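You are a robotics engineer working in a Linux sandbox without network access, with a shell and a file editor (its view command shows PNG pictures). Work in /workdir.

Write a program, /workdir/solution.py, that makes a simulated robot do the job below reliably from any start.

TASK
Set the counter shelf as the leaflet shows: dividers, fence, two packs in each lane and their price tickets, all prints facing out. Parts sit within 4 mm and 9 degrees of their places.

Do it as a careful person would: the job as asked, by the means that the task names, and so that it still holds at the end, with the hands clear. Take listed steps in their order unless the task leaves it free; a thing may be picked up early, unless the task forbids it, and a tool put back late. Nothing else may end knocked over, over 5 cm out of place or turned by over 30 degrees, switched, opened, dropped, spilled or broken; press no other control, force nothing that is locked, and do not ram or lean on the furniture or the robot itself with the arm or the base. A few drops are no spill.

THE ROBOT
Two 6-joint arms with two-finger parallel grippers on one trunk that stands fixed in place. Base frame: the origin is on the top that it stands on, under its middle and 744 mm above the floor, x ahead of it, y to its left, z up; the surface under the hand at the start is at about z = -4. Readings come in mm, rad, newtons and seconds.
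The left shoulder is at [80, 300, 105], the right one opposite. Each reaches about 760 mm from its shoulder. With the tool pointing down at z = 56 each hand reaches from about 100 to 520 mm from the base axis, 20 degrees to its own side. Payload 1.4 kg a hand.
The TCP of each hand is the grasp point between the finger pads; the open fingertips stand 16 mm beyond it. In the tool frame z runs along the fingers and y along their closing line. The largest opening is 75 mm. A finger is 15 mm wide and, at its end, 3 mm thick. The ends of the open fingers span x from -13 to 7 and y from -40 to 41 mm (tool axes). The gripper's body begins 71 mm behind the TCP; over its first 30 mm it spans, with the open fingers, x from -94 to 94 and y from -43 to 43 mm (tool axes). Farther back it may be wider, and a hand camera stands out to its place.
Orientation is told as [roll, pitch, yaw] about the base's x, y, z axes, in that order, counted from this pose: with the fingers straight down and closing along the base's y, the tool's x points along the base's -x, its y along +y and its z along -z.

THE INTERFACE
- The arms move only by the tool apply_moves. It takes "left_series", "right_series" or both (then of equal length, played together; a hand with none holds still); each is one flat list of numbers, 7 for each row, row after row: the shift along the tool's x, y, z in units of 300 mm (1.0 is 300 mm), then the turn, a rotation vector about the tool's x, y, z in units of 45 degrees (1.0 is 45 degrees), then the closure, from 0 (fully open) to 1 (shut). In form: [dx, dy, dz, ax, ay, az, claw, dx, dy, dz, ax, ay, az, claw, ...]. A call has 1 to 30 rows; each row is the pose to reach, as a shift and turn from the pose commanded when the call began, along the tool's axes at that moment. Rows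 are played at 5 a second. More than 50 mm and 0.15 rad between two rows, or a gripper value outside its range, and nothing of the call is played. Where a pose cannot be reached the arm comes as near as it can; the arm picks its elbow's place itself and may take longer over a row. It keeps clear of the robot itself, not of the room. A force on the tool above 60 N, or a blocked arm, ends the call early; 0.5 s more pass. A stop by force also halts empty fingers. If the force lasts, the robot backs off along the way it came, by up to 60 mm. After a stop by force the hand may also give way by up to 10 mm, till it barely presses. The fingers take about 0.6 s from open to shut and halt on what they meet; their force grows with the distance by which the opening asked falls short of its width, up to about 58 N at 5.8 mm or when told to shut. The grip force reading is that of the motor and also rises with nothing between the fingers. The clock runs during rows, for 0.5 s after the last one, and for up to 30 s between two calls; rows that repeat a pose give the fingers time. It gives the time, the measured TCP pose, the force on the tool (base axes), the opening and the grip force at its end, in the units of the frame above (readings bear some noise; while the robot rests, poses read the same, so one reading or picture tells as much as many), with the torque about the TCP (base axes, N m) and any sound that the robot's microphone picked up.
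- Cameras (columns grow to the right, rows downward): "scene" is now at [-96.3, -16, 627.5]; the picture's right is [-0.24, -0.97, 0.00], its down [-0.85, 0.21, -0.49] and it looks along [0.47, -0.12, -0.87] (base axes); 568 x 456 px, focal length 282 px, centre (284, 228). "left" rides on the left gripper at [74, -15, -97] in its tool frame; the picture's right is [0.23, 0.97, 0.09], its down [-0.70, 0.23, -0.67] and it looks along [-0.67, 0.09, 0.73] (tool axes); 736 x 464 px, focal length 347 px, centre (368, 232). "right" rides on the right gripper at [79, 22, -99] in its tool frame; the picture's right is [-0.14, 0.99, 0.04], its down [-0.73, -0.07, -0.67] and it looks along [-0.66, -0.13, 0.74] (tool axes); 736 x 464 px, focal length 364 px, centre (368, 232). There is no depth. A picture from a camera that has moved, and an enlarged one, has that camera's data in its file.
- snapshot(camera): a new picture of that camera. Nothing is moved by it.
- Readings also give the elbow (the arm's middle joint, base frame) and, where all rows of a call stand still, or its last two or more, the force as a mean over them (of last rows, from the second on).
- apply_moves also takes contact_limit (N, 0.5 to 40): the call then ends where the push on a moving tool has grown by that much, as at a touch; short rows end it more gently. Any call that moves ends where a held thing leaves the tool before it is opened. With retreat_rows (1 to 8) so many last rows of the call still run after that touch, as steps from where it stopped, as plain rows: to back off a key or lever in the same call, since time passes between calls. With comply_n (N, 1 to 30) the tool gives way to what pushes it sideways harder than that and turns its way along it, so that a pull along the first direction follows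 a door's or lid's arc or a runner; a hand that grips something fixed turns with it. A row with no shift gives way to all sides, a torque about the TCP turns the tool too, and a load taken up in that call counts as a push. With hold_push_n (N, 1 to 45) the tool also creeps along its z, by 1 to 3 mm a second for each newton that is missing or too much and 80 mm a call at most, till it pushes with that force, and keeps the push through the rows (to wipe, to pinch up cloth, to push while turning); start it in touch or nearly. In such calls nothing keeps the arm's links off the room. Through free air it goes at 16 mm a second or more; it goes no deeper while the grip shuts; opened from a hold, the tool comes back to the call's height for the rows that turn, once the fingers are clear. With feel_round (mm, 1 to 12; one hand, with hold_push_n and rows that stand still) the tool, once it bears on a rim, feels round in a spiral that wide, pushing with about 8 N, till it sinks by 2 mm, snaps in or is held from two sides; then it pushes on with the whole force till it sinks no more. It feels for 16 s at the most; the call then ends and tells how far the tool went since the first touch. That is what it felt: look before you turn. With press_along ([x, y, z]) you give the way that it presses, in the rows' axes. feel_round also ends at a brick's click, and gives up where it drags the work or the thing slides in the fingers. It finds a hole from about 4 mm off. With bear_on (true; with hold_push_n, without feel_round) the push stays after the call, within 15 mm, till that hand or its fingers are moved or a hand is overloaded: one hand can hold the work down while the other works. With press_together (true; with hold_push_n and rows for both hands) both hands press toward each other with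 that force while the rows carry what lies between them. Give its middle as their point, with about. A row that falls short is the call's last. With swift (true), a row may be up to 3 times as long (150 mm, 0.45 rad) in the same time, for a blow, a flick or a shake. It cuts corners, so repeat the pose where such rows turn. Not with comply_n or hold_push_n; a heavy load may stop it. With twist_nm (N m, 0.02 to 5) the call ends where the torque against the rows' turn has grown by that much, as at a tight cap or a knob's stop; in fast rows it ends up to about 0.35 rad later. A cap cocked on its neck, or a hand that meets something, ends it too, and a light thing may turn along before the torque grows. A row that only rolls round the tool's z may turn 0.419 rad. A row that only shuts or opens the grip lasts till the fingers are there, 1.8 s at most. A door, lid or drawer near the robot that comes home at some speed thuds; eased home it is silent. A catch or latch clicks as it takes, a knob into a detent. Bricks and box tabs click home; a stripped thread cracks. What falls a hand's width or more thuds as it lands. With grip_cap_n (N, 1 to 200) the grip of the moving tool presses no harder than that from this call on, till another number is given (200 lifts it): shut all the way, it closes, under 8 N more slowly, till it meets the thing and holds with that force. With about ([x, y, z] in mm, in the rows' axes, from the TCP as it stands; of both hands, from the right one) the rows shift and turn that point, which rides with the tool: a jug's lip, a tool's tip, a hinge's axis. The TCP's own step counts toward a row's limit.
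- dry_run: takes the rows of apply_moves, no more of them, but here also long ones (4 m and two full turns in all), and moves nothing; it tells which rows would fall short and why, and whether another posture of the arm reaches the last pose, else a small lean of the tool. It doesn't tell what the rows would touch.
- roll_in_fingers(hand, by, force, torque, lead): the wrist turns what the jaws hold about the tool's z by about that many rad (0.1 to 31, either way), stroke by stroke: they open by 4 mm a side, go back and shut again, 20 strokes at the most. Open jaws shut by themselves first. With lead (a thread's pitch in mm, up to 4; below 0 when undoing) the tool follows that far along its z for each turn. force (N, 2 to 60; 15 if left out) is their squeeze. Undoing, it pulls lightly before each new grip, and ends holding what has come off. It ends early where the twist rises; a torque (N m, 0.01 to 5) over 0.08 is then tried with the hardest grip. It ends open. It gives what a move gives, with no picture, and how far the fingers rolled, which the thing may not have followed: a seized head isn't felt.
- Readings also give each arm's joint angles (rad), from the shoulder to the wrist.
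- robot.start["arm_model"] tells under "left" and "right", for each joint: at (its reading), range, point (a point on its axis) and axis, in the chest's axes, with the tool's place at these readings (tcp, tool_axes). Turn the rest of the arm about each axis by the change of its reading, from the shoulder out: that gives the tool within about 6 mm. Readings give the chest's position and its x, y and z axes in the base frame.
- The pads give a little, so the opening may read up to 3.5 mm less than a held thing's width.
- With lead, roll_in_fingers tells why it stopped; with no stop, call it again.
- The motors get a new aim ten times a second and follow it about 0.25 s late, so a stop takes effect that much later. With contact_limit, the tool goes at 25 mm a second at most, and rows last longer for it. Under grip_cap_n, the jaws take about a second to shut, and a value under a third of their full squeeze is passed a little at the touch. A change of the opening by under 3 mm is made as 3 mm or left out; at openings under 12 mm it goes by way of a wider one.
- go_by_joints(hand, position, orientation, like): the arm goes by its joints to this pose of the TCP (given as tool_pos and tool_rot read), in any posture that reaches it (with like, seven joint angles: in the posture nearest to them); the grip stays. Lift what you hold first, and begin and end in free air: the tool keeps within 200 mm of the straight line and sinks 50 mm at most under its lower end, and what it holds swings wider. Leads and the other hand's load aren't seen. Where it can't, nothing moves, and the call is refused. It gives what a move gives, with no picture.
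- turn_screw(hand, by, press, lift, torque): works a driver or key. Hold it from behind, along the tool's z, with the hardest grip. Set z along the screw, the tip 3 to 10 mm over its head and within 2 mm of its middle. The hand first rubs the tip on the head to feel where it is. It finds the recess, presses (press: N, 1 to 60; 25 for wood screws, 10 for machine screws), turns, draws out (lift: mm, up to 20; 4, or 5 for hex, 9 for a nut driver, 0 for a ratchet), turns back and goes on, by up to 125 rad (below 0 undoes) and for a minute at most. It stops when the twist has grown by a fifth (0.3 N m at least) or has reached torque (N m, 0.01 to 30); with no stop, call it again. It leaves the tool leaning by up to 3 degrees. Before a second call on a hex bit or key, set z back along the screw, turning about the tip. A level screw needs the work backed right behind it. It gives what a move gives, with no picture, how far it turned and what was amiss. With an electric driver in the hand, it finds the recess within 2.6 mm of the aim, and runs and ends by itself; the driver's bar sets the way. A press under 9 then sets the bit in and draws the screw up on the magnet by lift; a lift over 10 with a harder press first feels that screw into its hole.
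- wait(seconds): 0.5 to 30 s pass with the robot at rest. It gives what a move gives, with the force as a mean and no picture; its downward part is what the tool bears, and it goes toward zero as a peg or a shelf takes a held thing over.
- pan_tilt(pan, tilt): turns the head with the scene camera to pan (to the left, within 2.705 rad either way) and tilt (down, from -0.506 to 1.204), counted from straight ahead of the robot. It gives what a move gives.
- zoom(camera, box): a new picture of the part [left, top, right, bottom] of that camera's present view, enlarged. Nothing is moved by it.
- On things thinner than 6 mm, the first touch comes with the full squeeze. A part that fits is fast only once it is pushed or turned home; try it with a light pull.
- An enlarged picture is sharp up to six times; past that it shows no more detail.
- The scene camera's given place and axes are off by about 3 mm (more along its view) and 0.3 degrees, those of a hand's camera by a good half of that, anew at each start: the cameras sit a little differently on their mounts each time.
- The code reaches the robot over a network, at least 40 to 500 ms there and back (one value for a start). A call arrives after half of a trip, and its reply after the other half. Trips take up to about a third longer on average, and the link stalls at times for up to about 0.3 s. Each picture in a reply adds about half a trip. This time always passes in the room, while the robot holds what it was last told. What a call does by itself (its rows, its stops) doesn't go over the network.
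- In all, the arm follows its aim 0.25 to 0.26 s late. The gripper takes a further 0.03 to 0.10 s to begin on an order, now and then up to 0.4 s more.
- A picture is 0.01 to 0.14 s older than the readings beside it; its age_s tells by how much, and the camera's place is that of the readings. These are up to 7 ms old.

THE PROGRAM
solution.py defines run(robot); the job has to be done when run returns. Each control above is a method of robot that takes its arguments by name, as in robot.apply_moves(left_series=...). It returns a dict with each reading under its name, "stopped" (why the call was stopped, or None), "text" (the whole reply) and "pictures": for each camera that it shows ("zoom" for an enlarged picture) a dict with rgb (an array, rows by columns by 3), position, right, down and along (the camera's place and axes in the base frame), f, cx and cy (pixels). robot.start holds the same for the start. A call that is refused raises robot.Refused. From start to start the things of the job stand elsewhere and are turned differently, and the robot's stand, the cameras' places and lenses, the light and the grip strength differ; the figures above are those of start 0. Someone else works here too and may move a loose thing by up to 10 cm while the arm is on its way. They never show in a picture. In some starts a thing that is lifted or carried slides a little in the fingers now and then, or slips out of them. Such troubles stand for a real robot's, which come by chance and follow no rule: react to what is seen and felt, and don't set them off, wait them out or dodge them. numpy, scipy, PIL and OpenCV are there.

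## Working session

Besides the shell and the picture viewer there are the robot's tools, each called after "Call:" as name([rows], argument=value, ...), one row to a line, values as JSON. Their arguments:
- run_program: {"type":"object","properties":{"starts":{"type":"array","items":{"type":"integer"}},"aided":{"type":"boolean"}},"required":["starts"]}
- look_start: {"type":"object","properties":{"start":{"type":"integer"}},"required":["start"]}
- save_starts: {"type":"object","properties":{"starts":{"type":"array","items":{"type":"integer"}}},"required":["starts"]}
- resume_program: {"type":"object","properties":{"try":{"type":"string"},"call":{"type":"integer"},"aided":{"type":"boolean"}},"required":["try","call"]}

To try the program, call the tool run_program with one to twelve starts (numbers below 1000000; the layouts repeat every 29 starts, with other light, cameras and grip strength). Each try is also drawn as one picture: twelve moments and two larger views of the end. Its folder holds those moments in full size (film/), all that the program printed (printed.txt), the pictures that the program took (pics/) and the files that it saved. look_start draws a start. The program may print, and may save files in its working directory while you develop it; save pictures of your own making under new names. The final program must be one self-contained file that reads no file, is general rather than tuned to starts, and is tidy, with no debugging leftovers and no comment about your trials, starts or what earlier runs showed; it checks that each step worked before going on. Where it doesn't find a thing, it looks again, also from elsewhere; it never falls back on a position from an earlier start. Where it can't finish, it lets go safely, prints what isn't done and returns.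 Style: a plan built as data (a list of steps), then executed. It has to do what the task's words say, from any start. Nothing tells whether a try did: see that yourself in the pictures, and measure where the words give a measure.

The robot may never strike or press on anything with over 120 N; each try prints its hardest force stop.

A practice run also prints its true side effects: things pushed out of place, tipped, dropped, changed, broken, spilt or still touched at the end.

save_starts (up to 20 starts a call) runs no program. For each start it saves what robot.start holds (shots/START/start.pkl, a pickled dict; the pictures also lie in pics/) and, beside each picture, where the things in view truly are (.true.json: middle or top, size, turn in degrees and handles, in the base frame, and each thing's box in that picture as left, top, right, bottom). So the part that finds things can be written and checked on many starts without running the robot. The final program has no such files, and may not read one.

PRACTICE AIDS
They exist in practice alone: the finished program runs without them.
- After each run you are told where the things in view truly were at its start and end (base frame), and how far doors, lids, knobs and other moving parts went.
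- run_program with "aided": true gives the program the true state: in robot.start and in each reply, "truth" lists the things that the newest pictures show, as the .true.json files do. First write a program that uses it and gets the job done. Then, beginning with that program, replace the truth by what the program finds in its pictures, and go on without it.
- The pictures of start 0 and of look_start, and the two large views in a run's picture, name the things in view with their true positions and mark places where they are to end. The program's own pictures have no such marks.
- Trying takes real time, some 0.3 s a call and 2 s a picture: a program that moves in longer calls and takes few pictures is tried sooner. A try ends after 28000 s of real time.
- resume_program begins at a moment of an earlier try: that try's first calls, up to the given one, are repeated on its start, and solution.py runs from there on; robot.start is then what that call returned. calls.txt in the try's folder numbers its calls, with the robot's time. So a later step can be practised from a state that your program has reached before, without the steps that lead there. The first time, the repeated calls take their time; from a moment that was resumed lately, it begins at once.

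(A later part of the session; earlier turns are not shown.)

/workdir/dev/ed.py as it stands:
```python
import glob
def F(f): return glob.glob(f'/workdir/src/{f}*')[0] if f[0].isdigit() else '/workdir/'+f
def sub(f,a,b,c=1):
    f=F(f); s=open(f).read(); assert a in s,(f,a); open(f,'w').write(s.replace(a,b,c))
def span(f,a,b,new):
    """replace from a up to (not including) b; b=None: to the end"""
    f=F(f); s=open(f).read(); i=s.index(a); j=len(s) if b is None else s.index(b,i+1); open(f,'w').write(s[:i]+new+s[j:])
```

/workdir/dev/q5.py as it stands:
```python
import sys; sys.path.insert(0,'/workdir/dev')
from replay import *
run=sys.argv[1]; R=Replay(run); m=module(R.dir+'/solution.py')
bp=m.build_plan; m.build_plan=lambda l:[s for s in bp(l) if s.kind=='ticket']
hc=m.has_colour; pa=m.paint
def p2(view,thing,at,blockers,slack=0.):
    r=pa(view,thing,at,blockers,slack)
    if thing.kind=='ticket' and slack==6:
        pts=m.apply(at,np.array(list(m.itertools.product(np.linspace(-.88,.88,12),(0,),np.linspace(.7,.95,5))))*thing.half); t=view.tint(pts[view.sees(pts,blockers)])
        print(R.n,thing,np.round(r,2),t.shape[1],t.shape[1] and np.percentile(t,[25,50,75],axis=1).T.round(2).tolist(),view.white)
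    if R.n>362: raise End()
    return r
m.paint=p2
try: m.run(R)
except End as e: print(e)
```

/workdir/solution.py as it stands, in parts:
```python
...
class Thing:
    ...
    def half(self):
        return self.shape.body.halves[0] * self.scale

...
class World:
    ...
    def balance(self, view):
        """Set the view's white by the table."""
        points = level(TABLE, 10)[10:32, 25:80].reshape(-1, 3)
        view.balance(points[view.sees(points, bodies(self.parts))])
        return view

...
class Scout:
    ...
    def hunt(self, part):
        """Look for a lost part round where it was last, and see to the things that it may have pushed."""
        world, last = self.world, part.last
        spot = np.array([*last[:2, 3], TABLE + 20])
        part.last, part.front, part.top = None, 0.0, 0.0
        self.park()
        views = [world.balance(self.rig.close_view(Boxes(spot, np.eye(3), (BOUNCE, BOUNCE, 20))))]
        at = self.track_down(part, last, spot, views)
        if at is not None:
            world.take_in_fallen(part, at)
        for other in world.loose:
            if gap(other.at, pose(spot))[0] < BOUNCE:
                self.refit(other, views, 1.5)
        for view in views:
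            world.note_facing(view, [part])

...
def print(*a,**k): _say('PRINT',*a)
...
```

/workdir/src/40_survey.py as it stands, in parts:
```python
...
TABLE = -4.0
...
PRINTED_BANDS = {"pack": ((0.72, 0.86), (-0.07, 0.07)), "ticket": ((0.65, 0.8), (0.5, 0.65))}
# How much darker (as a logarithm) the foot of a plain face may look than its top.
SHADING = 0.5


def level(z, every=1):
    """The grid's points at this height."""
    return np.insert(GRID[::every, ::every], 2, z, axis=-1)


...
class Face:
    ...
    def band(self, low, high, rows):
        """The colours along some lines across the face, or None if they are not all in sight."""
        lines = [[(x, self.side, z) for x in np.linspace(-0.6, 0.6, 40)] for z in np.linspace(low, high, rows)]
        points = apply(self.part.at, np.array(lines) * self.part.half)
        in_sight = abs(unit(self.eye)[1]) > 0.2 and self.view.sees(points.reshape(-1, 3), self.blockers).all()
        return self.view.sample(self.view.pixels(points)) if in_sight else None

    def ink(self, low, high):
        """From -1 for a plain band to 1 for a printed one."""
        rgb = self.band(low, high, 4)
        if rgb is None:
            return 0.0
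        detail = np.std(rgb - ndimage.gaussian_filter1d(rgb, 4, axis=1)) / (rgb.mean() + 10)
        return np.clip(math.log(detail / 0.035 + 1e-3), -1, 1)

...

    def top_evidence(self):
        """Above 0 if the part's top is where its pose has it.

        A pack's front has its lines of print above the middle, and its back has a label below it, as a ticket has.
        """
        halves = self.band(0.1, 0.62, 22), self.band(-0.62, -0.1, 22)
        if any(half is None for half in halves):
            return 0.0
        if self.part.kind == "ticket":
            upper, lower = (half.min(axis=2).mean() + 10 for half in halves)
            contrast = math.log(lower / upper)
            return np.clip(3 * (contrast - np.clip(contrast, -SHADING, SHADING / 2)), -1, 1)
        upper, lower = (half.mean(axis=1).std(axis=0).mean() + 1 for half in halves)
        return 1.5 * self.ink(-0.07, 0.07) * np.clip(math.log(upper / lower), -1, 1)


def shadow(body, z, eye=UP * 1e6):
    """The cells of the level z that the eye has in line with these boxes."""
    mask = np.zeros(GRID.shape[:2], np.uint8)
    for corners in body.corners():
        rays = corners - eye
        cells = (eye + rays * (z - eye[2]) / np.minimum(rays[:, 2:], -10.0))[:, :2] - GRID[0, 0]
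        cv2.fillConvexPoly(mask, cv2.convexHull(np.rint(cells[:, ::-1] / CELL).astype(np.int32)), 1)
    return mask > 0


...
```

```bash
cd /workdir && python3 - <<'E'
import sys; sys.path.insert(0,'dev')
from ed import *
sub('40','''# How much darker (as a logarithm) the foot of a plain face may look than its top.
SHADING = 0.5
''','')
span('40','    def top_evidence(self):','def shadow(','''    def top_evidence(self):
        """Above 0 if the part's top is where its pose has it.

        A ticket has its name above its label. A pack has lines of print high on its front, and a label low on its back.
        """
        if self.part.kind == "ticket":
            return max(0.0, self.ink(-0.07, 0.07)) * (self.ink(0.5, 0.8) - self.ink(-0.8, -0.5))
        halves = self.band(0.1, 0.62, 22), self.band(-0.62, -0.1, 22)
        if any(half is None for half in halves):
            return 0.0
        upper, lower = (half.mean(axis=1).std(axis=0).mean() + 1 for half in halves)
        return 1.5 * self.ink(-0.07, 0.07) * np.clip(math.log(upper / lower), -1, 1)


''')
sub('74','''        part.last, part.front, part.top = None, 0.0, 0.0
''','''        part.last, part.front, part.top = None, 0.0, 0.5 * (part.kind != "pack")  # a plate hardly lands on its head
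''')
sub('45','''        points = level(TABLE, 10)[10:32, 25:80].reshape(-1, 3)
''','''        points = level(TABLE, 10)[10:32, 25:80][~self.racks[::10, ::10][10:32, 25:80]]
''')
E
sed -n 14,20p src/40_survey.py; cat src/42_fallen.py; sed -i 's/^run=sys.argv\[1\]; R=Replay(run); m=module(R.dir+.\/solution.py.)$/run=sys.argv[1]; R=Replay(run); m=current() if sys.argv[2:] else module(R.dir+"\/solution.py")/' dev/q5.py; python3 dev/q5.py 072_start116 cur
```

```text
        "blue": (198, 236, 0.38), "green": (95, 175, 0.33)}
# Bands of a face (from and to, in half heights) that are printed on the front and plain on the back.
PRINTED_BANDS = {"pack": ((0.72, 0.86), (-0.07, 0.07)), "ticket": ((0.65, 0.8), (0.5, 0.65))}


def level(z, every=1):
    """The grid's points at this height."""


# ---------------------------------------------------------------------------
# Finding a part that may lie anyhow
# ---------------------------------------------------------------------------

# How far a part may end from where it fell, and at which heights over the table it is likely to rest.
BOUNCE, RESTING_HEIGHTS = 230.0, (0, 0, 0, RACK_FLOOR, SHELF_FLOOR, RACK_TOP)


def silhouette(view, body):
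    """The pixels of a view that these boxes cover."""
    mask = np.zeros(view.size[::-1], np.uint8)
    for corners in body.corners():
        if view.local(corners)[:, 2].min() > 5:
            cv2.fillConvexPoly(mask, cv2.convexHull(np.rint(view.pixels(corners)).astype(np.int32)), 1)
    return mask > 0


class Traces:
    """What one view shows that might be a part, beside the known things."""

    def __init__(self, view, part, known):
        self.view, self.part = view, part
        self.lines = np.random.default_rng(0).permutation(part.shape.lines(part.scale))
        self.face = np.array(list(itertools.product((-0.7, -0.25, 0.25, 0.7), (0,), (-0.55, 0, 0.55)))) * part.half
        hue, saturation, _ = tint = view.tint(view.eye + 100 * view.rays(np.indices(view.size).T))
        colour = has_colour(tint, part.paint, 5) * 1.0
        if part.colour and part.hue is not None and part.hue < 90:
            colour *= np.clip(0.45 + 3 * (saturation - HUES[part.colour][2]), 0, 1)
            colour *= np.clip(2.5 - np.abs(hue - part.hue) / 8, 0, 1)
        standing = joined(thing.body()[1:2] if thing.kind == "shelf" else thing.body() for thing in known)
        alike = standing[np.array([thing.paint == part.paint for thing in known])]
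        self.colour = ndimage.grey_opening(colour, 2) * ~silhouette(view, alike.grown(2) + view.blockers)
        plain = (colour > 0) & (view.edge_maps.min(axis=0) > 10) | (part.paint != "white")
        maps = [ndimage.maximum_filter(self.colour, 7), silhouette(view, standing + view.blockers), plain]
        self.maps = np.stack([np.pad(each, 1, constant_values=rim) for each, rim in zip(maps, (0, 1, 1))])

    def at(self, pixels):
        """For these pixels: how much of the part's colour is beside them, and whether they're covered or plain."""
        column, row = np.moveaxis(np.rint(pixels + 1).clip(0, self.view.size + 1).astype(int), -1, 0)
        return self.maps[:, row, column]

    def merits(self, poses, reach, count):
        """How well the part's edges, at each of these poses, run along edges of its colour."""
        view, half, lines = self.view, self.part.half, self.lines[:count]
        middles, turns = poses[:, None, :3, 3], poses[:, :3, :3].transpose(0, 2, 1)
        points, eye = middles + lines[:, :3] @ turns, (view.eye - middles) @ poses[:, :3, :3]
        pixels = view.pixels(points)
        colour, covered, _ = self.at(pixels)
        near = view.nearness(pixels, view.pixels(points + lines[:, 3:] @ turns) - pixels, reach)
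        plain = self.at(view.pixels(middles + self.face @ turns))[1:].max(axis=0).mean(axis=1, keepdims=True)
        plain[np.abs(unit(eye)[..., 1]) < 0.45] = 0.9
        facing = (eye / half * np.trunc(1.01 * lines[:, :3] / half) > 1).any(axis=2)
        return np.average(np.maximum(plain * colour * (0.2 + 0.8 * near), 0.25 * covered), 1, facing + 1e-6)

    def looks(self, fit):
        """For the points of a fit's edges and of its face that are in sight, how well each looks like the part."""
        side = unit(self.view.eye - fit.at[:3, 3]) @ fit.at[:3, 1]
        face = apply(fit.at, self.face + (0, 4 * np.sign(side), 0))
        face = face[self.view.sees(face, fit.blockers) & (abs(side) > 0.35)]
        return self.at(self.view.pixels(fit.edges(self.view)[0]))[0], self.at(self.view.pixels(face))[2]


def scatter(random, part, traces, spot, count):
    """Random poses in which the part rests near a spot, with a point of it on its colour in these traces."""
    pixels = np.argwhere(traces.colour ** 4 > random.random(traces.colour.shape))[:, ::-1]
    reach = BOUNCE + part.half.max()
    pixels = pixels[np.linalg.norm(traces.view.at_height(pixels, TABLE + 20)[:, :2] - spot[:2], axis=1) < reach]
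    if not len(pixels):
        return np.zeros((0, 4, 4))
    sides = np.array([(0, 0), (1, 0), (0, 1)][:2 + (part.kind == "pack")]) * math.pi / 2
    leans = random.choice(sides, count) + random.normal(size=(count, 2)) * random.choice((0, 0, 0.5), (count, 1))
    leans[:, 1] *= min(1.0, 50 / part.half[0]) ** 2
    turns = Rotation.from_euler("xyz", np.column_stack([leans, random.uniform(0, 2 * math.pi, count)])).as_matrix()
    heights = TABLE + random.choice(RESTING_HEIGHTS, count) + np.abs(turns[:, 2]) @ part.half
    inside = (turns @ random.uniform(-part.half, part.half, (count, 3))[..., None])[..., 0]
    poses = np.tile(np.eye(4), (count, 1, 1))
    poses[:, :3, :3] = turns
    poses[:, :3, 3] = traces.view.at_height(random.choice(pixels, count), (heights + inside[:, 2])[:, None]) - inside
    return poses


def find_anyhow(views, part, known, spot, guesses):
    """The merit and pose of the best fit of a part near a spot: random poses are bred, and the best are refined."""
    random, blockers = np.random.default_rng(len(views)), bodies(known)
    all_traces = [Traces(view, part, known) for view in views]
    solid = blockers + boxes([(-2000, 2000), (-2000, 2000), (-500, TABLE)])

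    def fittest(poses, reach, count, kept):
        merits = sum(traces.merits(poses, reach, count) for traces in all_traces) if len(poses) else np.zeros(0)
        return poses[np.argsort(-merits)[:kept]]

    poses = np.vstack([fittest(scatter(random, part, traces, spot, 10000), 12, 24, 300)
                       for traces in all_traces for _ in range(20 if part.paint == "white" else 4)])
    for reach in np.geomspace(12, 3, 14):
        poses = fittest(poses, reach, 64, 3000)
        poses = poses[part.body(poses).clearance(solid, 1) > -reach]
        if not len(poses):
            return 0.0, None
        spreads = (poses[:, :3, :3] * part.half) @ poses[:, :3, :3].transpose(0, 2, 1)
        parents = poses[apart(np.hstack([poses[:, :3, 3], spreads.reshape(-1, 9)]), 3 + reach, 70)]
        brood = np.repeat(parents, 80, axis=0)
        steps = random.normal(size=(len(brood), 6)) * random.uniform(0.1, 0.5, (len(brood), 1)) * reach
        levers = np.sqrt(part.half @ part.half - part.half ** 2)
        brood[:, :3, 3] += steps[:, :3]
        brood[:, :3, :3] = brood[:, :3, :3] @ Rotation.from_rotvec(1.5 * steps[:, 3:] / levers).as_matrix()
        poses = np.vstack([parents, brood])
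    finds = []
    for at in [*guesses, *parents[:12]]:
        fit = Fit(views, part.shape, at, part.scale, tumbling(part, at, 2.5), blockers=blockers).search(500, 2)
        edges, faces = zip(*(traces.looks(fit) for traces in all_traces))
        in_sight = 0.6 + sorted(map(len, edges))[-2] / len(all_traces[0].lines)
        shares = [in_sight, *(1.2 * np.mean(np.concatenate([[1], *each])) for each in (edges, faces))]
        finds.append((fit.support * np.minimum(shares, 1).prod(), fit.at))
    return max(finds, key=lambda find: find[0])


def tumbling(part, at, spread):
    """The freedom of a part to shift and turn in all ways, so that its corners move by about `spread`."""
    return freedom((spread,) * 3, spread / np.sqrt(part.half @ part.half - part.half ** 2), axes=at[:3, :3])
diverged at 64: zoom vs apply_moves
```

```bash
cd /workdir && python3 - <<'E'
import sys; sys.path.insert(0,'dev')
from ed import *
sub('45','''        points = level(TABLE, 10)[10:32, 25:80][~self.racks[::10, ::10][10:32, 25:80]]
''','''        points = level(TABLE, 10)[10:32, 25:80].reshape(-1, 3)
''')
E
python3 dev/q5.py 072_start116 cur | tail -4; cat src/*.py > solution.py; awk 'length>120' solution.py; python3 -m pyflakes solution.py 2>&1 | head; python3 -c "import solution"; wc -l solution.py; cp -r src dev/old/src_073; cat src/00_head.py
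```

```text
235 yellow ticket [ 1.   41.71] 60 [[39.72, 41.71, 43.38], [0.62, 0.7, 0.76], [0.57, 0.72, 0.95]] [183. 179. 153.]
337 yellow ticket [ 0.67 39.59] 60 [[37.33, 38.51, 39.54], [0.36, 0.38, 0.44], [1.21, 1.28, 1.37]] [110. 103.  74.]
339 yellow ticket [ 0.4  38.85] 60 [[33.38, 35.29, 37.07], [0.24, 0.31, 0.39], [1.0, 1.04, 1.13]] [114.  106.5  76. ]
diverged at 340: apply_moves vs zoom
python3.13: No module named pyflakes
2768 solution.py
"""Set up the counter shelf as its leaflet shows: dividers, fence, packs and price tickets.

The things are found by fitting their edges to the pictures, and each arm learns from its own camera where it truly
is. The plan, at the end of this file, is a list of steps, one for each part. A step is done by one or more moves:
a part that can't go straight to its place is first left on a free spot and taken anew. Each part is looked at after
it is let go, and the whole shelf after each stage; what has fallen or shifted is looked for and put right.
"""

import itertools
import math
import re
from contextlib import suppress
from dataclasses import dataclass
from functools import cache, cached_property

import cv2
import numpy as np
from scipy import ndimage
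from scipy.spatial.transform import Rotation
```

```bash
cd /workdir && cat src/*.py | diff - solution.py && echo same && wc -l solution.py && python3 -c "import solution; print('ok')"
```

```text
same
2768 solution.py
ok
```

Call:
run_program(starts=[136,137,138,139,140,141,142,143,144,145,146,147], aided=false)

```text
start 136: the program ran to its end; ended at 1350 s after 1389 calls; force stops 0; side effects: none; picture: runs/073_start136/film.png
truly, at the start (base frame, mm): counter shelf middle [347.0, 1.0, 61.0], turned -71.0 degrees; shelf divider middle [245.0, 255.0, 26.0], turned -93.0 degrees; shelf divider middle [243.0, 215.0, 26.0], turned -83.0 degrees; shelf divider middle [236.0, 174.0, 26.0], turned -88.0 degrees; front fence middle [228.0, -53.0, 20.0], turned -85.0 degrees; tape pack middle [478.0, 271.0, 36.0], turned -53.0 degrees; tape pack middle [85.0, 128.0, 36.0], turned 14.0 degrees; red price ticket middle [308.0, -347.0, 20.0], turned -85.0 degrees; crayon box middle [458.0, -340.0, 44.0], turned 58.0 degrees; crayon box middle [333.0, 274.0, 44.0], turned 137.0 degrees; yellow price ticket middle [301.0, -268.0, 20.0], turned 95.0 degrees; chalk box middle [140.0, -19.0, 40.0], turned 13.0 degrees; chalk box middle [374.0, -266.0, 40.0], turned 174.0 degrees; blue price ticket middle [279.0, -347.0, 20.0], turned 97.0 degrees; glue stick pack middle [320.0, -446.0, 42.0], turned -59.0 degrees; glue stick pack middle [492.0, -15.0, 42.0], turned -68.0 degrees
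truly, at the end (base frame, mm): counter shelf middle [347.0, 1.0, 61.0], turned -71.0 degrees; shelf divider middle [389.0, -56.0, 36.0], turned -71.0 degrees; shelf divider middle [345.0, 72.0, 36.0], turned -71.0 degrees; shelf divider middle [367.0, 8.0, 36.0], turned -71.0 degrees; front fence middle [320.0, -9.0, 30.0], turned -71.0 degrees; tape pack middle [314.0, 99.0, 52.0], turned -72.0 degrees; tape pack middle [355.0, 111.0, 52.0], turned -72.0 degrees; red price ticket middle [258.0, 78.0, 30.0], turned -71.0 degrees; crayon box middle [337.0, 34.0, 60.0], turned -71.0 degrees; crayon box middle [376.0, 47.0, 60.0], turned -72.0 degrees; yellow price ticket middle [281.0, 15.0, 30.0], turned -71.0 degrees; chalk box middle [399.0, -16.0, 56.0], turned -71.0 degrees; chalk box middle [360.0, -31.0, 56.0], turned -71.0 degrees; blue price ticket middle [302.0, -50.0, 30.0], turned -71.0 degrees; glue stick pack middle [420.0, -81.0, 58.0], turned -71.0 degrees; glue stick pack middle [380.0, -94.0, 58.0], turned -72.0 degrees
The shelf is set as the leaflet shows.

start 137: the program ran to its end; ended at 1503 s after 1542 calls; force stops 0; side effects: none; picture: runs/073_start137/film.png
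truly, at the start (base frame, mm): counter shelf middle [314.0, -95.0, 53.0], turned -89.0 degrees; shelf divider middle [238.0, 148.0, 19.0], turned -87.0 degrees; shelf divider middle [228.0, 119.0, 19.0], turned -83.0 degrees; shelf divider middle [228.0, 79.0, 19.0], turned -76.0 degrees; front fence middle [221.0, -148.0, 13.0], turned -87.0 degrees; tape pack middle [455.0, -24.0, 28.0], turned -83.0 degrees; tape pack middle [136.0, 230.0, 28.0], turned 78.0 degrees; crayon box middle [550.0, -494.0, 36.0], turned -62.0 degrees; crayon box middle [487.0, -161.0, 36.0], turned 58.0 degrees; chalk box middle [274.0, 221.0, 32.0], turned -58.0 degrees; chalk box middle [490.0, -258.0, 32.0], turned -23.0 degrees; blue price ticket middle [241.0, -368.0, 13.0], turned -87.0 degrees; glue stick pack middle [264.0, -549.0, 34.0], turned 146.0 degrees; glue stick pack middle [342.0, 159.0, 34.0], turned 123.0 degrees; orange price ticket middle [269.0, -367.0, 13.0], turned -105.0 degrees; tester sign middle [441.0, 346.0, 50.0], turned -84.0 degrees
truly, at the end (base frame, mm): counter shelf middle [321.0, -160.0, 53.0], turned -89.0 degrees; shelf divider middle [344.0, -226.0, 28.0], turned -89.0 degrees; shelf divider middle [343.0, -160.0, 28.0], turned -89.0 degrees; shelf divider middle [342.0, -93.0, 28.0], turned -89.0 degrees; front fence middle [293.0, -161.0, 23.0], turned -89.0 degrees; tape pack middle [362.0, -60.0, 44.0], turned -89.0 degrees; tape pack middle [320.0, -60.0, 44.0], turned -89.0 degrees; red price ticket middle [261.0, -62.0, 23.0], turned -89.0 degrees; crayon box middle [363.0, -126.0, 52.0], turned -89.0 degrees; crayon box middle [321.0, -128.0, 52.0], turned -89.0 degrees; yellow price ticket middle [263.0, -129.0, 23.0], turned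 -89.0 degrees; chalk box middle [322.0, -193.0, 48.0], turned -90.0 degrees; chalk box middle [364.0, -192.0, 48.0], turned -89.0 degrees; blue price ticket middle [264.0, -194.0, 23.0], turned -89.0 degrees; glue stick pack middle [364.0, -258.0, 50.0], turned -89.0 degrees; glue stick pack middle [324.0, -260.0, 50.0], turned -89.0 degrees
Setback: the shelf has been moved.
The shelf is set as the leaflet shows.

start 138: the program ran to its end; ended at 1778 s after 1611 calls; force stops 0; side effects: none; picture: runs/073_start138/film.png
truly, at the start (base frame, mm): counter shelf middle [293.0, 113.0, 56.0], turned -95.0 degrees; shelf divider middle [265.0, 386.0, 22.0], turned -99.0 degrees; shelf divider middle [257.0, 351.0, 22.0], turned -96.0 degrees; shelf divider middle [244.0, 312.0, 22.0], turned -90.0 degrees; front fence middle [192.0, 78.0, 17.0], turned -94.0 degrees; tape pack middle [496.0, 366.0, 32.0], turned 70.0 degrees; tape pack middle [233.0, 490.0, 32.0], turned 162.0 degrees; red price ticket middle [229.0, -136.0, 17.0], turned 86.0 degrees; crayon box middle [407.0, 275.0, 39.0], turned -147.0 degrees; crayon box middle [508.0, -256.0, 39.0], turned 96.0 degrees; yellow price ticket middle [197.0, -208.0, 17.0], turned 92.0 degrees; chalk box middle [386.0, -275.0, 36.0], turned -25.0 degrees; chalk box middle [70.0, -144.0, 36.0], turned 159.0 degrees; blue price ticket middle [175.0, -141.0, 17.0], turned 86.0 degrees; glue stick pack middle [408.0, 155.0, 38.0], turned -23.0 degrees; glue stick pack middle [414.0, 60.0, 38.0], turned 112.0 degrees
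truly, at the end (base frame, mm): counter shelf middle [293.0, 113.0, 56.0], turned -95.0 degrees; shelf divider middle [320.0, 176.0, 32.0], turned -94.0 degrees; shelf divider middle [315.0, 112.0, 32.0], turned -94.0 degrees; shelf divider middle [309.0, 47.0, 32.0], turned -95.0 degrees; front fence middle [266.0, 116.0, 26.0], turned -95.0 degrees; tape pack middle [302.0, 210.0, 47.0], turned -94.0 degrees; tape pack middle [342.0, 207.0, 47.0], turned -94.0 degrees; red price ticket middle [244.0, 214.0, 26.0], turned -94.0 degrees; crayon box middle [336.0, 142.0, 55.0], turned -95.0 degrees; crayon box middle [296.0, 145.0, 55.0], turned -95.0 degrees; yellow price ticket middle [239.0, 149.0, 26.0], turned -94.0 degrees; chalk box middle [291.0, 80.0, 51.0], turned -95.0 degrees; chalk box middle [332.0, 77.0, 51.0], turned -94.0 degrees; blue price ticket middle [235.0, 85.0, 26.0], turned -94.0 degrees; glue stick pack middle [285.0, 16.0, 53.0], turned -95.0 degrees; glue stick pack middle [327.0, 13.0, 53.0], turned -94.0 degrees
The shelf is set as the leaflet shows.

start 139: the program ran to its end; ended at 2376 s after 1873 calls; force stops 0; side effects: none; picture: runs/073_start139/film.png
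truly, at the start (base frame, mm): counter shelf middle [314.0, -103.0, 56.0], turned -83.0 degrees; shelf divider middle [273.0, 237.0, 21.0], turned -108.0 degrees; shelf divider middle [236.0, 203.0, 21.0], turned -95.0 degrees; shelf divider middle [255.0, 163.0, 21.0], turned -88.0 degrees; front fence middle [198.0, -56.0, 15.0], turned -96.0 degrees; tape pack middle [233.0, -474.0, 31.0], turned 171.0 degrees; tape pack middle [552.0, 246.0, 31.0], turned -144.0 degrees; red price ticket middle [219.0, -368.0, 15.0], turned -96.0 degrees; crayon box middle [119.0, -24.0, 39.0], turned -112.0 degrees; crayon box middle [0.0, -161.0, 39.0], turned -141.0 degrees; yellow price ticket middle [211.0, -291.0, 15.0], turned -98.0 degrees; chalk box middle [442.0, -171.0, 35.0], turned -153.0 degrees; chalk box middle [357.0, -364.0, 35.0], turned 85.0 degrees; blue price ticket middle [179.0, -283.0, 15.0], turned -96.0 degrees; glue stick pack middle [365.0, 170.0, 37.0], turned -42.0 degrees; glue stick pack middle [441.0, 149.0, 37.0], turned 53.0 degrees
truly, at the end (base frame, mm): counter shelf middle [314.0, -103.0, 56.0], turned -83.0 degrees; shelf divider middle [345.0, -168.0, 31.0], turned -83.0 degrees; shelf divider middle [337.0, -100.0, 31.0], turned -83.0 degrees; shelf divider middle [329.0, -32.0, 31.0], turned -83.0 degrees; front fence middle [286.0, -106.0, 25.0], turned -83.0 degrees; tape pack middle [346.0, 4.0, 47.0], turned -84.0 degrees; tape pack middle [302.0, -1.0, 47.0], turned -84.0 degrees; red price ticket middle [243.0, -8.0, 25.0], turned -83.0 degrees; crayon box middle [354.0, -63.0, 55.0], turned -83.0 degrees; crayon box middle [311.0, -69.0, 55.0], turned -83.0 degrees; yellow price ticket middle [252.0, -76.0, 25.0],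 turned -83.0 degrees; chalk box middle [319.0, -137.0, 51.0], turned -83.0 degrees; chalk box middle [361.0, -131.0, 51.0], turned -83.0 degrees; blue price ticket middle [259.0, -143.0, 25.0], turned -84.0 degrees; glue stick pack middle [368.0, -199.0, 53.0], turned -83.0 degrees; glue stick pack middle [327.0, -203.0, 53.0], turned -84.0 degrees
The shelf is set as the leaflet shows.

start 140: the program ran to its end; ended at 2059 s after 1170 calls; force stops 0; side effects: none; picture: runs/073_start140/film.png
truly, at the start (base frame, mm): counter shelf middle [326.0, -68.0, 64.0], turned -96.0 degrees; shelf divider middle [298.0, 243.0, 27.0], turned -98.0 degrees; shelf divider middle [288.0, 214.0, 27.0], turned -87.0 degrees; shelf divider middle [285.0, 177.0, 27.0], turned -103.0 degrees; front fence middle [222.0, -47.0, 21.0], turned -98.0 degrees; tape pack middle [143.0, -435.0, 38.0], turned -50.0 degrees; tape pack middle [459.0, 225.0, 38.0], turned -107.0 degrees; red price ticket middle [222.0, -353.0, 21.0], turned -104.0 degrees; crayon box middle [494.0, -454.0, 46.0], turned 101.0 degrees; crayon box middle [541.0, 240.0, 46.0], turned -95.0 degrees; yellow price ticket middle [246.0, -270.0, 21.0], turned -98.0 degrees; chalk box middle [463.0, 51.0, 42.0], turned 117.0 degrees; chalk box middle [399.0, -286.0, 42.0], turned -79.0 degrees; blue price ticket middle [194.0, -350.0, 21.0], turned -102.0 degrees; glue stick pack middle [471.0, -159.0, 44.0], turned -70.0 degrees; glue stick pack middle [382.0, 268.0, 44.0], turned -109.0 degrees
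truly, at the end (base frame, mm): counter shelf middle [335.0, -24.0, 64.0], turned -96.0 degrees; shelf divider middle [359.0, -27.0, 38.0], turned -96.0 degrees; shelf divider middle [365.0, 44.0, 38.0], turned -96.0 degrees; shelf divider middle [351.0, -98.0, 38.0], turned -96.0 degrees; front fence middle [305.0, -21.0, 31.0], turned -96.0 degrees; tape pack middle [346.0, 83.0, 55.0], turned -96.0 degrees; tape pack middle [393.0, 78.0, 55.0], turned -96.0 degrees; red price ticket middle [285.0, 90.0, 31.0], turned -96.0 degrees; crayon box middle [339.0, 12.0, 63.0], turned -96.0 degrees; crayon box middle [385.0, 7.0, 63.0], turned -96.0 degrees; yellow price ticket middle [277.0, 18.0, 31.0], turned -97.0 degrees; chalk box middle [332.0, -62.0, 59.0], turned -97.0 degrees; chalk box middle [376.0, -65.0, 59.0], turned -95.0 degrees; blue price ticket middle [269.0, -54.0, 31.0], turned -96.0 degrees; glue stick pack middle [368.0, -136.0, 61.0], turned -96.0 degrees; glue stick pack middle [323.0, -131.0, 61.0], turned -96.0 degrees
Setback: the shelf has been moved.
Setback: the fingers don't get round the blue pack.
Setback: the blue pack is not where it was.
Setback: a move was refused: row 1 steps farther than a row can; nothing moved.
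The shelf is set as the leaflet shows.

start 141: the program ran to its end; ended at 1765 s after 1280 calls; force stops 0; side effects: none; picture: runs/073_start141/film.png
truly, at the start (base frame, mm): counter shelf middle [390.0, -92.0, 60.0], turned -68.0 degrees; shelf divider middle [210.0, 177.0, 24.0], turned -76.0 degrees; shelf divider middle [221.0, 137.0, 24.0], turned -76.0 degrees; shelf divider middle [252.0, 92.0, 24.0], turned -71.0 degrees; front fence middle [250.0, -119.0, 18.0], turned -76.0 degrees; tape pack middle [489.0, -265.0, 35.0], turned 121.0 degrees; tape pack middle [256.0, -395.0, 35.0], turned 149.0 degrees; red price ticket middle [341.0, -403.0, 18.0], turned -62.0 degrees; crayon box middle [124.0, -54.0, 43.0], turned 164.0 degrees; crayon box middle [404.0, 197.0, 43.0], turned -17.0 degrees; yellow price ticket middle [358.0, -317.0, 18.0], turned 104.0 degrees; chalk box middle [270.0, 333.0, 39.0], turned 52.0 degrees; chalk box middle [641.0, -405.0, 39.0], turned -42.0 degrees; blue price ticket middle [372.0, -411.0, 18.0], turned -78.0 degrees; glue stick pack middle [67.0, 130.0, 41.0], turned -178.0 degrees; glue stick pack middle [529.0, -491.0, 41.0], turned 144.0 degrees
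truly, at the end (base frame, mm): counter shelf middle [390.0, -92.0, 60.0], turned -68.0 degrees; shelf divider middle [435.0, -149.0, 35.0], turned -68.0 degrees; shelf divider middle [410.0, -84.0, 35.0], turned -68.0 degrees; shelf divider middle [384.0, -18.0, 35.0], turned -68.0 degrees; front fence middle [363.0, -103.0, 28.0], turned -68.0 degrees; tape pack middle [350.0, 6.0, 51.0], turned -69.0 degrees; tape pack middle [391.0, 24.0, 51.0], turned -68.0 degrees; red price ticket middle [294.0, -17.0, 28.0], turned -68.0 degrees; crayon box middle [418.0, -42.0, 59.0], turned -68.0 degrees; crayon box middle [377.0, -59.0, 59.0], turned -69.0 degrees; yellow price ticket middle [320.0, -82.0, 28.0], turned -68.0 degrees; chalk box middle [444.0, -108.0, 55.0], turned -68.0 degrees; chalk box middle [404.0, -125.0, 55.0], turned -69.0 degrees; blue price ticket middle [346.0, -147.0, 28.0], turned -68.0 degrees; glue stick pack middle [470.0, -172.0, 57.0], turned -69.0 degrees; glue stick pack middle [430.0, -189.0, 57.0], turned -68.0 degrees
The shelf is set as the leaflet shows.

start 142: the program ran to its end; ended at 1480 s after 1348 calls; force stops 0; side effects: none; picture: runs/073_start142/film.png
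truly, at the start (base frame, mm): counter shelf middle [363.0, -88.0, 60.0], turned -94.0 degrees; shelf divider middle [260.0, 271.0, 23.0], turned -95.0 degrees; shelf divider middle [259.0, 243.0, 23.0], turned -106.0 degrees; shelf divider middle [253.0, 187.0, 23.0], turned -95.0 degrees; front fence middle [201.0, -22.0, 17.0], turned -95.0 degrees; tape pack middle [300.0, 353.0, 34.0], turned -119.0 degrees; tape pack middle [153.0, 89.0, 34.0], turned 13.0 degrees; red price ticket middle [186.0, -251.0, 17.0], turned 85.0 degrees; crayon box middle [488.0, -324.0, 42.0], turned 176.0 degrees; crayon box middle [412.0, 314.0, 42.0], turned -142.0 degrees; yellow price ticket middle [221.0, -331.0, 17.0], turned 84.0 degrees; chalk box middle [401.0, 165.0, 38.0], turned -94.0 degrees; chalk box middle [312.0, -312.0, 38.0], turned -45.0 degrees; blue price ticket middle [238.0, -244.0, 17.0], turned -95.0 degrees; glue stick pack middle [149.0, -42.0, 40.0], turned -130.0 degrees; glue stick pack middle [431.0, -409.0, 40.0], turned 79.0 degrees
truly, at the end (base frame, mm): counter shelf middle [363.0, -88.0, 60.0], turned -94.0 degrees; shelf divider middle [381.0, -161.0, 34.0], turned 86.0 degrees; shelf divider middle [387.0, -89.0, 34.0], turned 86.0 degrees; shelf divider middle [391.0, -18.0, 34.0], turned -94.0 degrees; front fence middle [333.0, -86.0, 27.0], turned -94.0 degrees; tape pack middle [416.0, 17.0, 51.0], turned -95.0 degrees; tape pack middle [371.0, 20.0, 51.0], turned -94.0 degrees; red price ticket middle [308.0, 23.0, 27.0], turned -94.0 degrees; crayon box middle [365.0, -53.0, 59.0], turned -94.0 degrees; crayon box middle [412.0, -55.0, 59.0], turned -94.0 degrees; yellow price ticket middle [304.0, -48.0, 27.0], turned -94.0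 degrees; chalk box middle [360.0, -124.0, 55.0], turned -94.0 degrees; chalk box middle [406.0, -126.0, 55.0], turned -95.0 degrees; blue price ticket middle [299.0, -119.0, 27.0], turned -94.0 degrees; glue stick pack middle [356.0, -194.0, 57.0], turned -95.0 degrees; glue stick pack middle [401.0, -197.0, 57.0], turned -94.0 degrees
The shelf is set as the leaflet shows.

start 143: the program ran to its end; ended at 1475 s after 1356 calls; force stops 0; side effects: none; picture: runs/073_start143/film.png
truly, at the start (base frame, mm): counter shelf middle [323.0, 97.0, 63.0], turned -100.0 degrees; shelf divider middle [271.0, 396.0, 26.0], turned -96.0 degrees; shelf divider middle [271.0, 374.0, 26.0], turned -94.0 degrees; shelf divider middle [252.0, 348.0, 26.0], turned -89.0 degrees; front fence middle [209.0, 138.0, 20.0], turned -94.0 degrees; tape pack middle [424.0, 487.0, 37.0], turned -142.0 degrees; tape pack middle [114.0, 129.0, 37.0], turned -142.0 degrees; red price ticket middle [260.0, -186.0, 20.0], turned -90.0 degrees; crayon box middle [156.0, -66.0, 45.0], turned 178.0 degrees; crayon box middle [156.0, -150.0, 45.0], turned 0.0 degrees; yellow price ticket middle [222.0, -167.0, 20.0], turned -86.0 degrees; chalk box middle [391.0, 339.0, 41.0], turned 14.0 degrees; chalk box middle [478.0, 292.0, 41.0], turned -163.0 degrees; blue price ticket middle [266.0, -108.0, 20.0], turned -90.0 degrees; glue stick pack middle [398.0, -159.0, 43.0], turned -8.0 degrees; glue stick pack middle [418.0, -230.0, 43.0], turned 31.0 degrees
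truly, at the end (base frame, mm): counter shelf middle [324.0, 97.0, 63.0], turned -100.0 degrees; shelf divider middle [360.0, 163.0, 37.0], turned -101.0 degrees; shelf divider middle [347.0, 92.0, 37.0], turned -100.0 degrees; shelf divider middle [333.0, 22.0, 37.0], turned -100.0 degrees; front fence middle [294.0, 103.0, 31.0], turned -100.0 degrees; tape pack middle [388.0, 192.0, 54.0], turned -101.0 degrees; tape pack middle [344.0, 202.0, 54.0], turned -100.0 degrees; red price ticket middle [282.0, 213.0, 31.0], turned -100.0 degrees; crayon box middle [375.0, 123.0, 62.0], turned -101.0 degrees; crayon box middle [332.0, 132.0, 62.0], turned -101.0 degrees; yellow price ticket middle [269.0, 143.0, 31.0], turned -100.0 degrees; chalk box middle [318.0, 61.0, 58.0], turned -101.0 degrees; chalk box middle [362.0, 53.0, 58.0], turned -101.0 degrees; blue price ticket middle [256.0, 72.0, 31.0], turned -100.0 degrees; glue stick pack middle [349.0, -18.0, 60.0], turned -100.0 degrees; glue stick pack middle [305.0, -9.0, 60.0], turned -101.0 degrees
The shelf is set as the leaflet shows.

start 144: the program ran to its end; ended at 1662 s after 2140 calls; force stops 0; side effects: none; picture: runs/073_start144/film.png
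truly, at the start (base frame, mm): counter shelf middle [396.0, -120.0, 56.0], turned -177.0 degrees; shelf divider middle [241.0, 239.0, 22.0], turned -76.0 degrees; shelf divider middle [227.0, 207.0, 22.0], turned -82.0 degrees; shelf divider middle [214.0, 178.0, 22.0], turned -88.0 degrees; front fence middle [228.0, -51.0, 16.0], turned -82.0 degrees; tape pack middle [387.0, 107.0, 31.0], turned 65.0 degrees; tape pack middle [383.0, 292.0, 31.0], turned 108.0 degrees; red price ticket middle [293.0, -338.0, 16.0], turned 112.0 degrees; crayon box middle [294.0, 16.0, 39.0], turned 65.0 degrees; crayon box middle [617.0, -303.0, 39.0], turned 107.0 degrees; yellow price ticket middle [332.0, -337.0, 16.0], turned -83.0 degrees; chalk box middle [154.0, -70.0, 35.0], turned -26.0 degrees; chalk box middle [362.0, 197.0, 35.0], turned -26.0 degrees; blue price ticket middle [322.0, -267.0, 16.0], turned -82.0 degrees; glue stick pack middle [495.0, -256.0, 37.0], turned 36.0 degrees; glue stick pack middle [167.0, -238.0, 37.0], turned -71.0 degrees
truly, at the end (base frame, mm): counter shelf middle [396.0, -121.0, 56.0], turned -177.0 degrees; shelf divider middle [329.0, -145.0, 31.0], turned -177.0 degrees; shelf divider middle [464.0, -140.0, 31.0], turned -177.0 degrees; shelf divider middle [397.0, -143.0, 31.0], turned -177.0 degrees; front fence middle [394.0, -93.0, 25.0], turned -177.0 degrees; tape pack middle [496.0, -116.0, 47.0], turned -177.0 degrees; tape pack middle [498.0, -159.0, 47.0], turned -177.0 degrees; red price ticket middle [493.0, -58.0, 25.0], turned -177.0 degrees; crayon box middle [430.0, -161.0, 55.0], turned -178.0 degrees; crayon box middle [430.0, -120.0, 55.0], turned -178.0 degrees; yellow price ticket middle [426.0, -61.0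, 25.0], turned -177.0 degrees; chalk box middle [361.0, -122.0, 51.0], turned -178.0 degrees; chalk box middle [365.0, -164.0, 51.0], turned 180.0 degrees; blue price ticket middle [359.0, -65.0, 25.0], turned -177.0 degrees; glue stick pack middle [296.0, -168.0, 53.0], turned -178.0 degrees; glue stick pack middle [296.0, -127.0, 53.0], turned -176.0 degrees
The shelf is set as the leaflet shows.

start 145: the program ran to its end; ended at 2055 s after 1938 calls; force stops 0; side effects: none; picture: runs/073_start145/film.png
truly, at the start (base frame, mm): counter shelf middle [297.0, -155.0, 56.0], turned 176.0 degrees; shelf divider middle [192.0, 202.0, 23.0], turned -93.0 degrees; shelf divider middle [203.0, 166.0, 23.0], turned -94.0 degrees; shelf divider middle [196.0, 133.0, 23.0], turned -89.0 degrees; front fence middle [140.0, -96.0, 17.0], turned -94.0 degrees; tape pack middle [251.0, -270.0, 33.0], turned 116.0 degrees; tape pack middle [66.0, 111.0, 33.0], turned 29.0 degrees; crayon box middle [-25.0, -228.0, 40.0], turned 33.0 degrees; crayon box middle [410.0, -415.0, 40.0], turned 101.0 degrees; yellow price ticket middle [147.0, -311.0, 17.0], turned -98.0 degrees; chalk box middle [231.0, 269.0, 36.0], turned -44.0 degrees; chalk box middle [66.0, -142.0, 36.0], turned 41.0 degrees; glue stick pack middle [293.0, 123.0, 38.0], turned 116.0 degrees; glue stick pack middle [198.0, -506.0, 38.0], turned 161.0 degrees; orange price ticket middle [176.0, -322.0, 17.0], turned 86.0 degrees; tester sign middle [433.0, 383.0, 53.0], turned -94.0 degrees
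truly, at the end (base frame, mm): counter shelf middle [297.0, -156.0, 56.0], turned 176.0 degrees; shelf divider middle [360.0, -181.0, 33.0], turned 176.0 degrees; shelf divider middle [231.0, -172.0, 33.0], turned 176.0 degrees; shelf divider middle [296.0, -176.0, 33.0], turned 176.0 degrees; front fence middle [299.0, -129.0, 27.0], turned 176.0 degrees; tape pack middle [390.0, -202.0, 48.0], turned 176.0 degrees; tape pack middle [393.0, -161.0, 48.0], turned 176.0 degrees; red price ticket middle [397.0, -106.0, 27.0], turned 176.0 degrees; crayon box middle [329.0, -158.0, 55.0], turned 176.0 degrees; crayon box middle [327.0, -199.0, 55.0], turned 176.0 degrees; yellow price ticket middle [332.0, -102.0, 27.0], turned 176.0 degrees; chalk box middle [262.0, -194.0, 51.0], turned 176.0 degrees; chalk box middle [265.0, -154.0, 51.0], turned 176.0 degrees; blue price ticket middle [268.0, -98.0, 27.0], turned 176.0 degrees; glue stick pack middle [202.0, -149.0, 53.0], turned 176.0 degrees; glue stick pack middle [199.0, -190.0, 53.0], turned 176.0 degrees
Setback: the right arm: stopped in row 25 (right hand): the held thing left the tool; the commanded pose is now the measured one.
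The yellow pack has slipped out of the fingers.
The shelf is set as the leaflet shows.

start 146: the program ran to its end; ended at 2384 s after 1995 calls; force stops 0; side effects: none; picture: runs/073_start146/film.png
truly, at the start (base frame, mm): counter shelf middle [345.0, -63.0, 66.0], turned 129.0 degrees; shelf divider middle [191.0, 231.0, 30.0], turned -84.0 degrees; shelf divider middle [205.0, 202.0, 30.0], turned -87.0 degrees; shelf divider middle [202.0, 162.0, 30.0], turned -91.0 degrees; front fence middle [189.0, -67.0, 24.0], turned -84.0 degrees; tape pack middle [243.0, -467.0, 40.0], turned -40.0 degrees; tape pack middle [346.0, -390.0, 40.0], turned 125.0 degrees; red price ticket middle [267.0, -279.0, 24.0], turned 96.0 degrees; crayon box middle [260.0, 356.0, 48.0], turned -76.0 degrees; crayon box middle [393.0, 164.0, 48.0], turned -61.0 degrees; yellow price ticket middle [229.0, -277.0, 24.0], turned -70.0 degrees; chalk box middle [456.0, -416.0, 44.0], turned 70.0 degrees; chalk box middle [295.0, 192.0, 44.0], turned 162.0 degrees; blue price ticket middle [256.0, -372.0, 24.0], turned 98.0 degrees; glue stick pack middle [410.0, 266.0, 46.0], turned 112.0 degrees; glue stick pack middle [484.0, -248.0, 46.0], turned -80.0 degrees
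truly, at the end (base frame, mm): counter shelf middle [345.0, -63.0, 66.0], turned 129.0 degrees; shelf divider middle [285.0, -22.0, 40.0], turned 129.0 degrees; shelf divider middle [329.0, -77.0, 40.0], turned 129.0 degrees; shelf divider middle [372.0, -132.0, 40.0], turned 129.0 degrees; front fence middle [368.0, -44.0, 34.0], turned -51.0 degrees; tape pack middle [411.0, -145.0, 56.0], turned 129.0 degrees; tape pack middle [377.0, -173.0, 56.0], turned 129.0 degrees; red price ticket middle [459.0, -106.0, 34.0], turned 129.0 degrees; crayon box middle [367.0, -91.0, 65.0], turned 129.0 degrees; crayon box middle [333.0, -119.0, 65.0], turned 129.0 degrees; yellow price ticket middle [415.0, -52.0, 34.0], turned 129.0 degrees; chalk box middle [323.0, -37.0, 61.0], turned 129.0 degrees; chalk box middle [290.0, -65.0, 61.0], turned 129.0 degrees; blue price ticket middle [371.0, 2.0, 34.0], turned 129.0 degrees; glue stick pack middle [245.0, -10.0, 63.0], turned 129.0 degrees; glue stick pack middle [279.0, 17.0, 63.0], turned 128.0 degrees
The shelf is set as the leaflet shows.

start 147: the program ran to its end; ended at 1540 s after 1481 calls; force stops 0; side effects: none; picture: runs/073_start147/film.png
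truly, at the start (base frame, mm): counter shelf middle [367.0, -149.0, 52.0], turned 103.0 degrees; shelf divider middle [238.0, 159.0, 19.0], turned -79.0 degrees; shelf divider middle [229.0, 131.0, 19.0], turned -72.0 degrees; shelf divider middle [239.0, 82.0, 19.0], turned -79.0 degrees; front fence middle [246.0, -138.0, 14.0], turned -79.0 degrees; tape pack middle [405.0, -384.0, 29.0], turned -163.0 degrees; tape pack middle [293.0, 209.0, 29.0], turned -30.0 degrees; red price ticket middle [296.0, -363.0, 14.0], turned -79.0 degrees; crayon box middle [488.0, -96.0, 36.0], turned -179.0 degrees; crayon box middle [332.0, 301.0, 36.0], turned -20.0 degrees; yellow price ticket middle [339.0, -347.0, 14.0], turned 101.0 degrees; chalk box middle [218.0, -375.0, 32.0], turned 5.0 degrees; chalk box middle [231.0, 280.0, 32.0], turned 151.0 degrees; blue price ticket middle [355.0, -425.0, 14.0], turned 100.0 degrees; glue stick pack middle [492.0, -179.0, 34.0], turned -136.0 degrees; glue stick pack middle [225.0, -500.0, 34.0], turned -133.0 degrees
truly, at the end (base frame, mm): counter shelf middle [367.0, -149.0, 52.0], turned 103.0 degrees; shelf divider middle [331.0, -92.0, 29.0], turned 103.0 degrees; front fence middle [393.0, -143.0, 23.0], turned 103.0 degrees; tape pack middle [349.0, -250.0, 44.0], turned 103.0 degrees; tape pack middle [389.0, -242.0, 44.0], turned 103.0 degrees; red price ticket middle [443.0, -229.0, 23.0], turned 103.0 degrees; crayon box middle [334.0, -189.0, 51.0], turned 103.0 degrees; crayon box middle [374.0, -180.0, 51.0], turned 104.0 degrees; yellow price ticket middle [428.0, -167.0, 23.0], turned 104.0 degrees; chalk box middle [319.0, -128.0, 47.0], turned 104.0 degrees; chalk box middle [359.0, -118.0, 47.0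], turned 104.0 degrees; blue price ticket middle [413.0, -105.0, 23.0], turned 103.0 degrees; glue stick pack middle [303.0, -65.0, 49.0], turned 103.0 degrees; glue stick pack middle [342.0, -56.0, 49.0], turned 104.0 degrees; orange price ticket middle [398.0, -43.0, 23.0], turned 104.0 degrees
The shelf is set as the leaflet shows.
```

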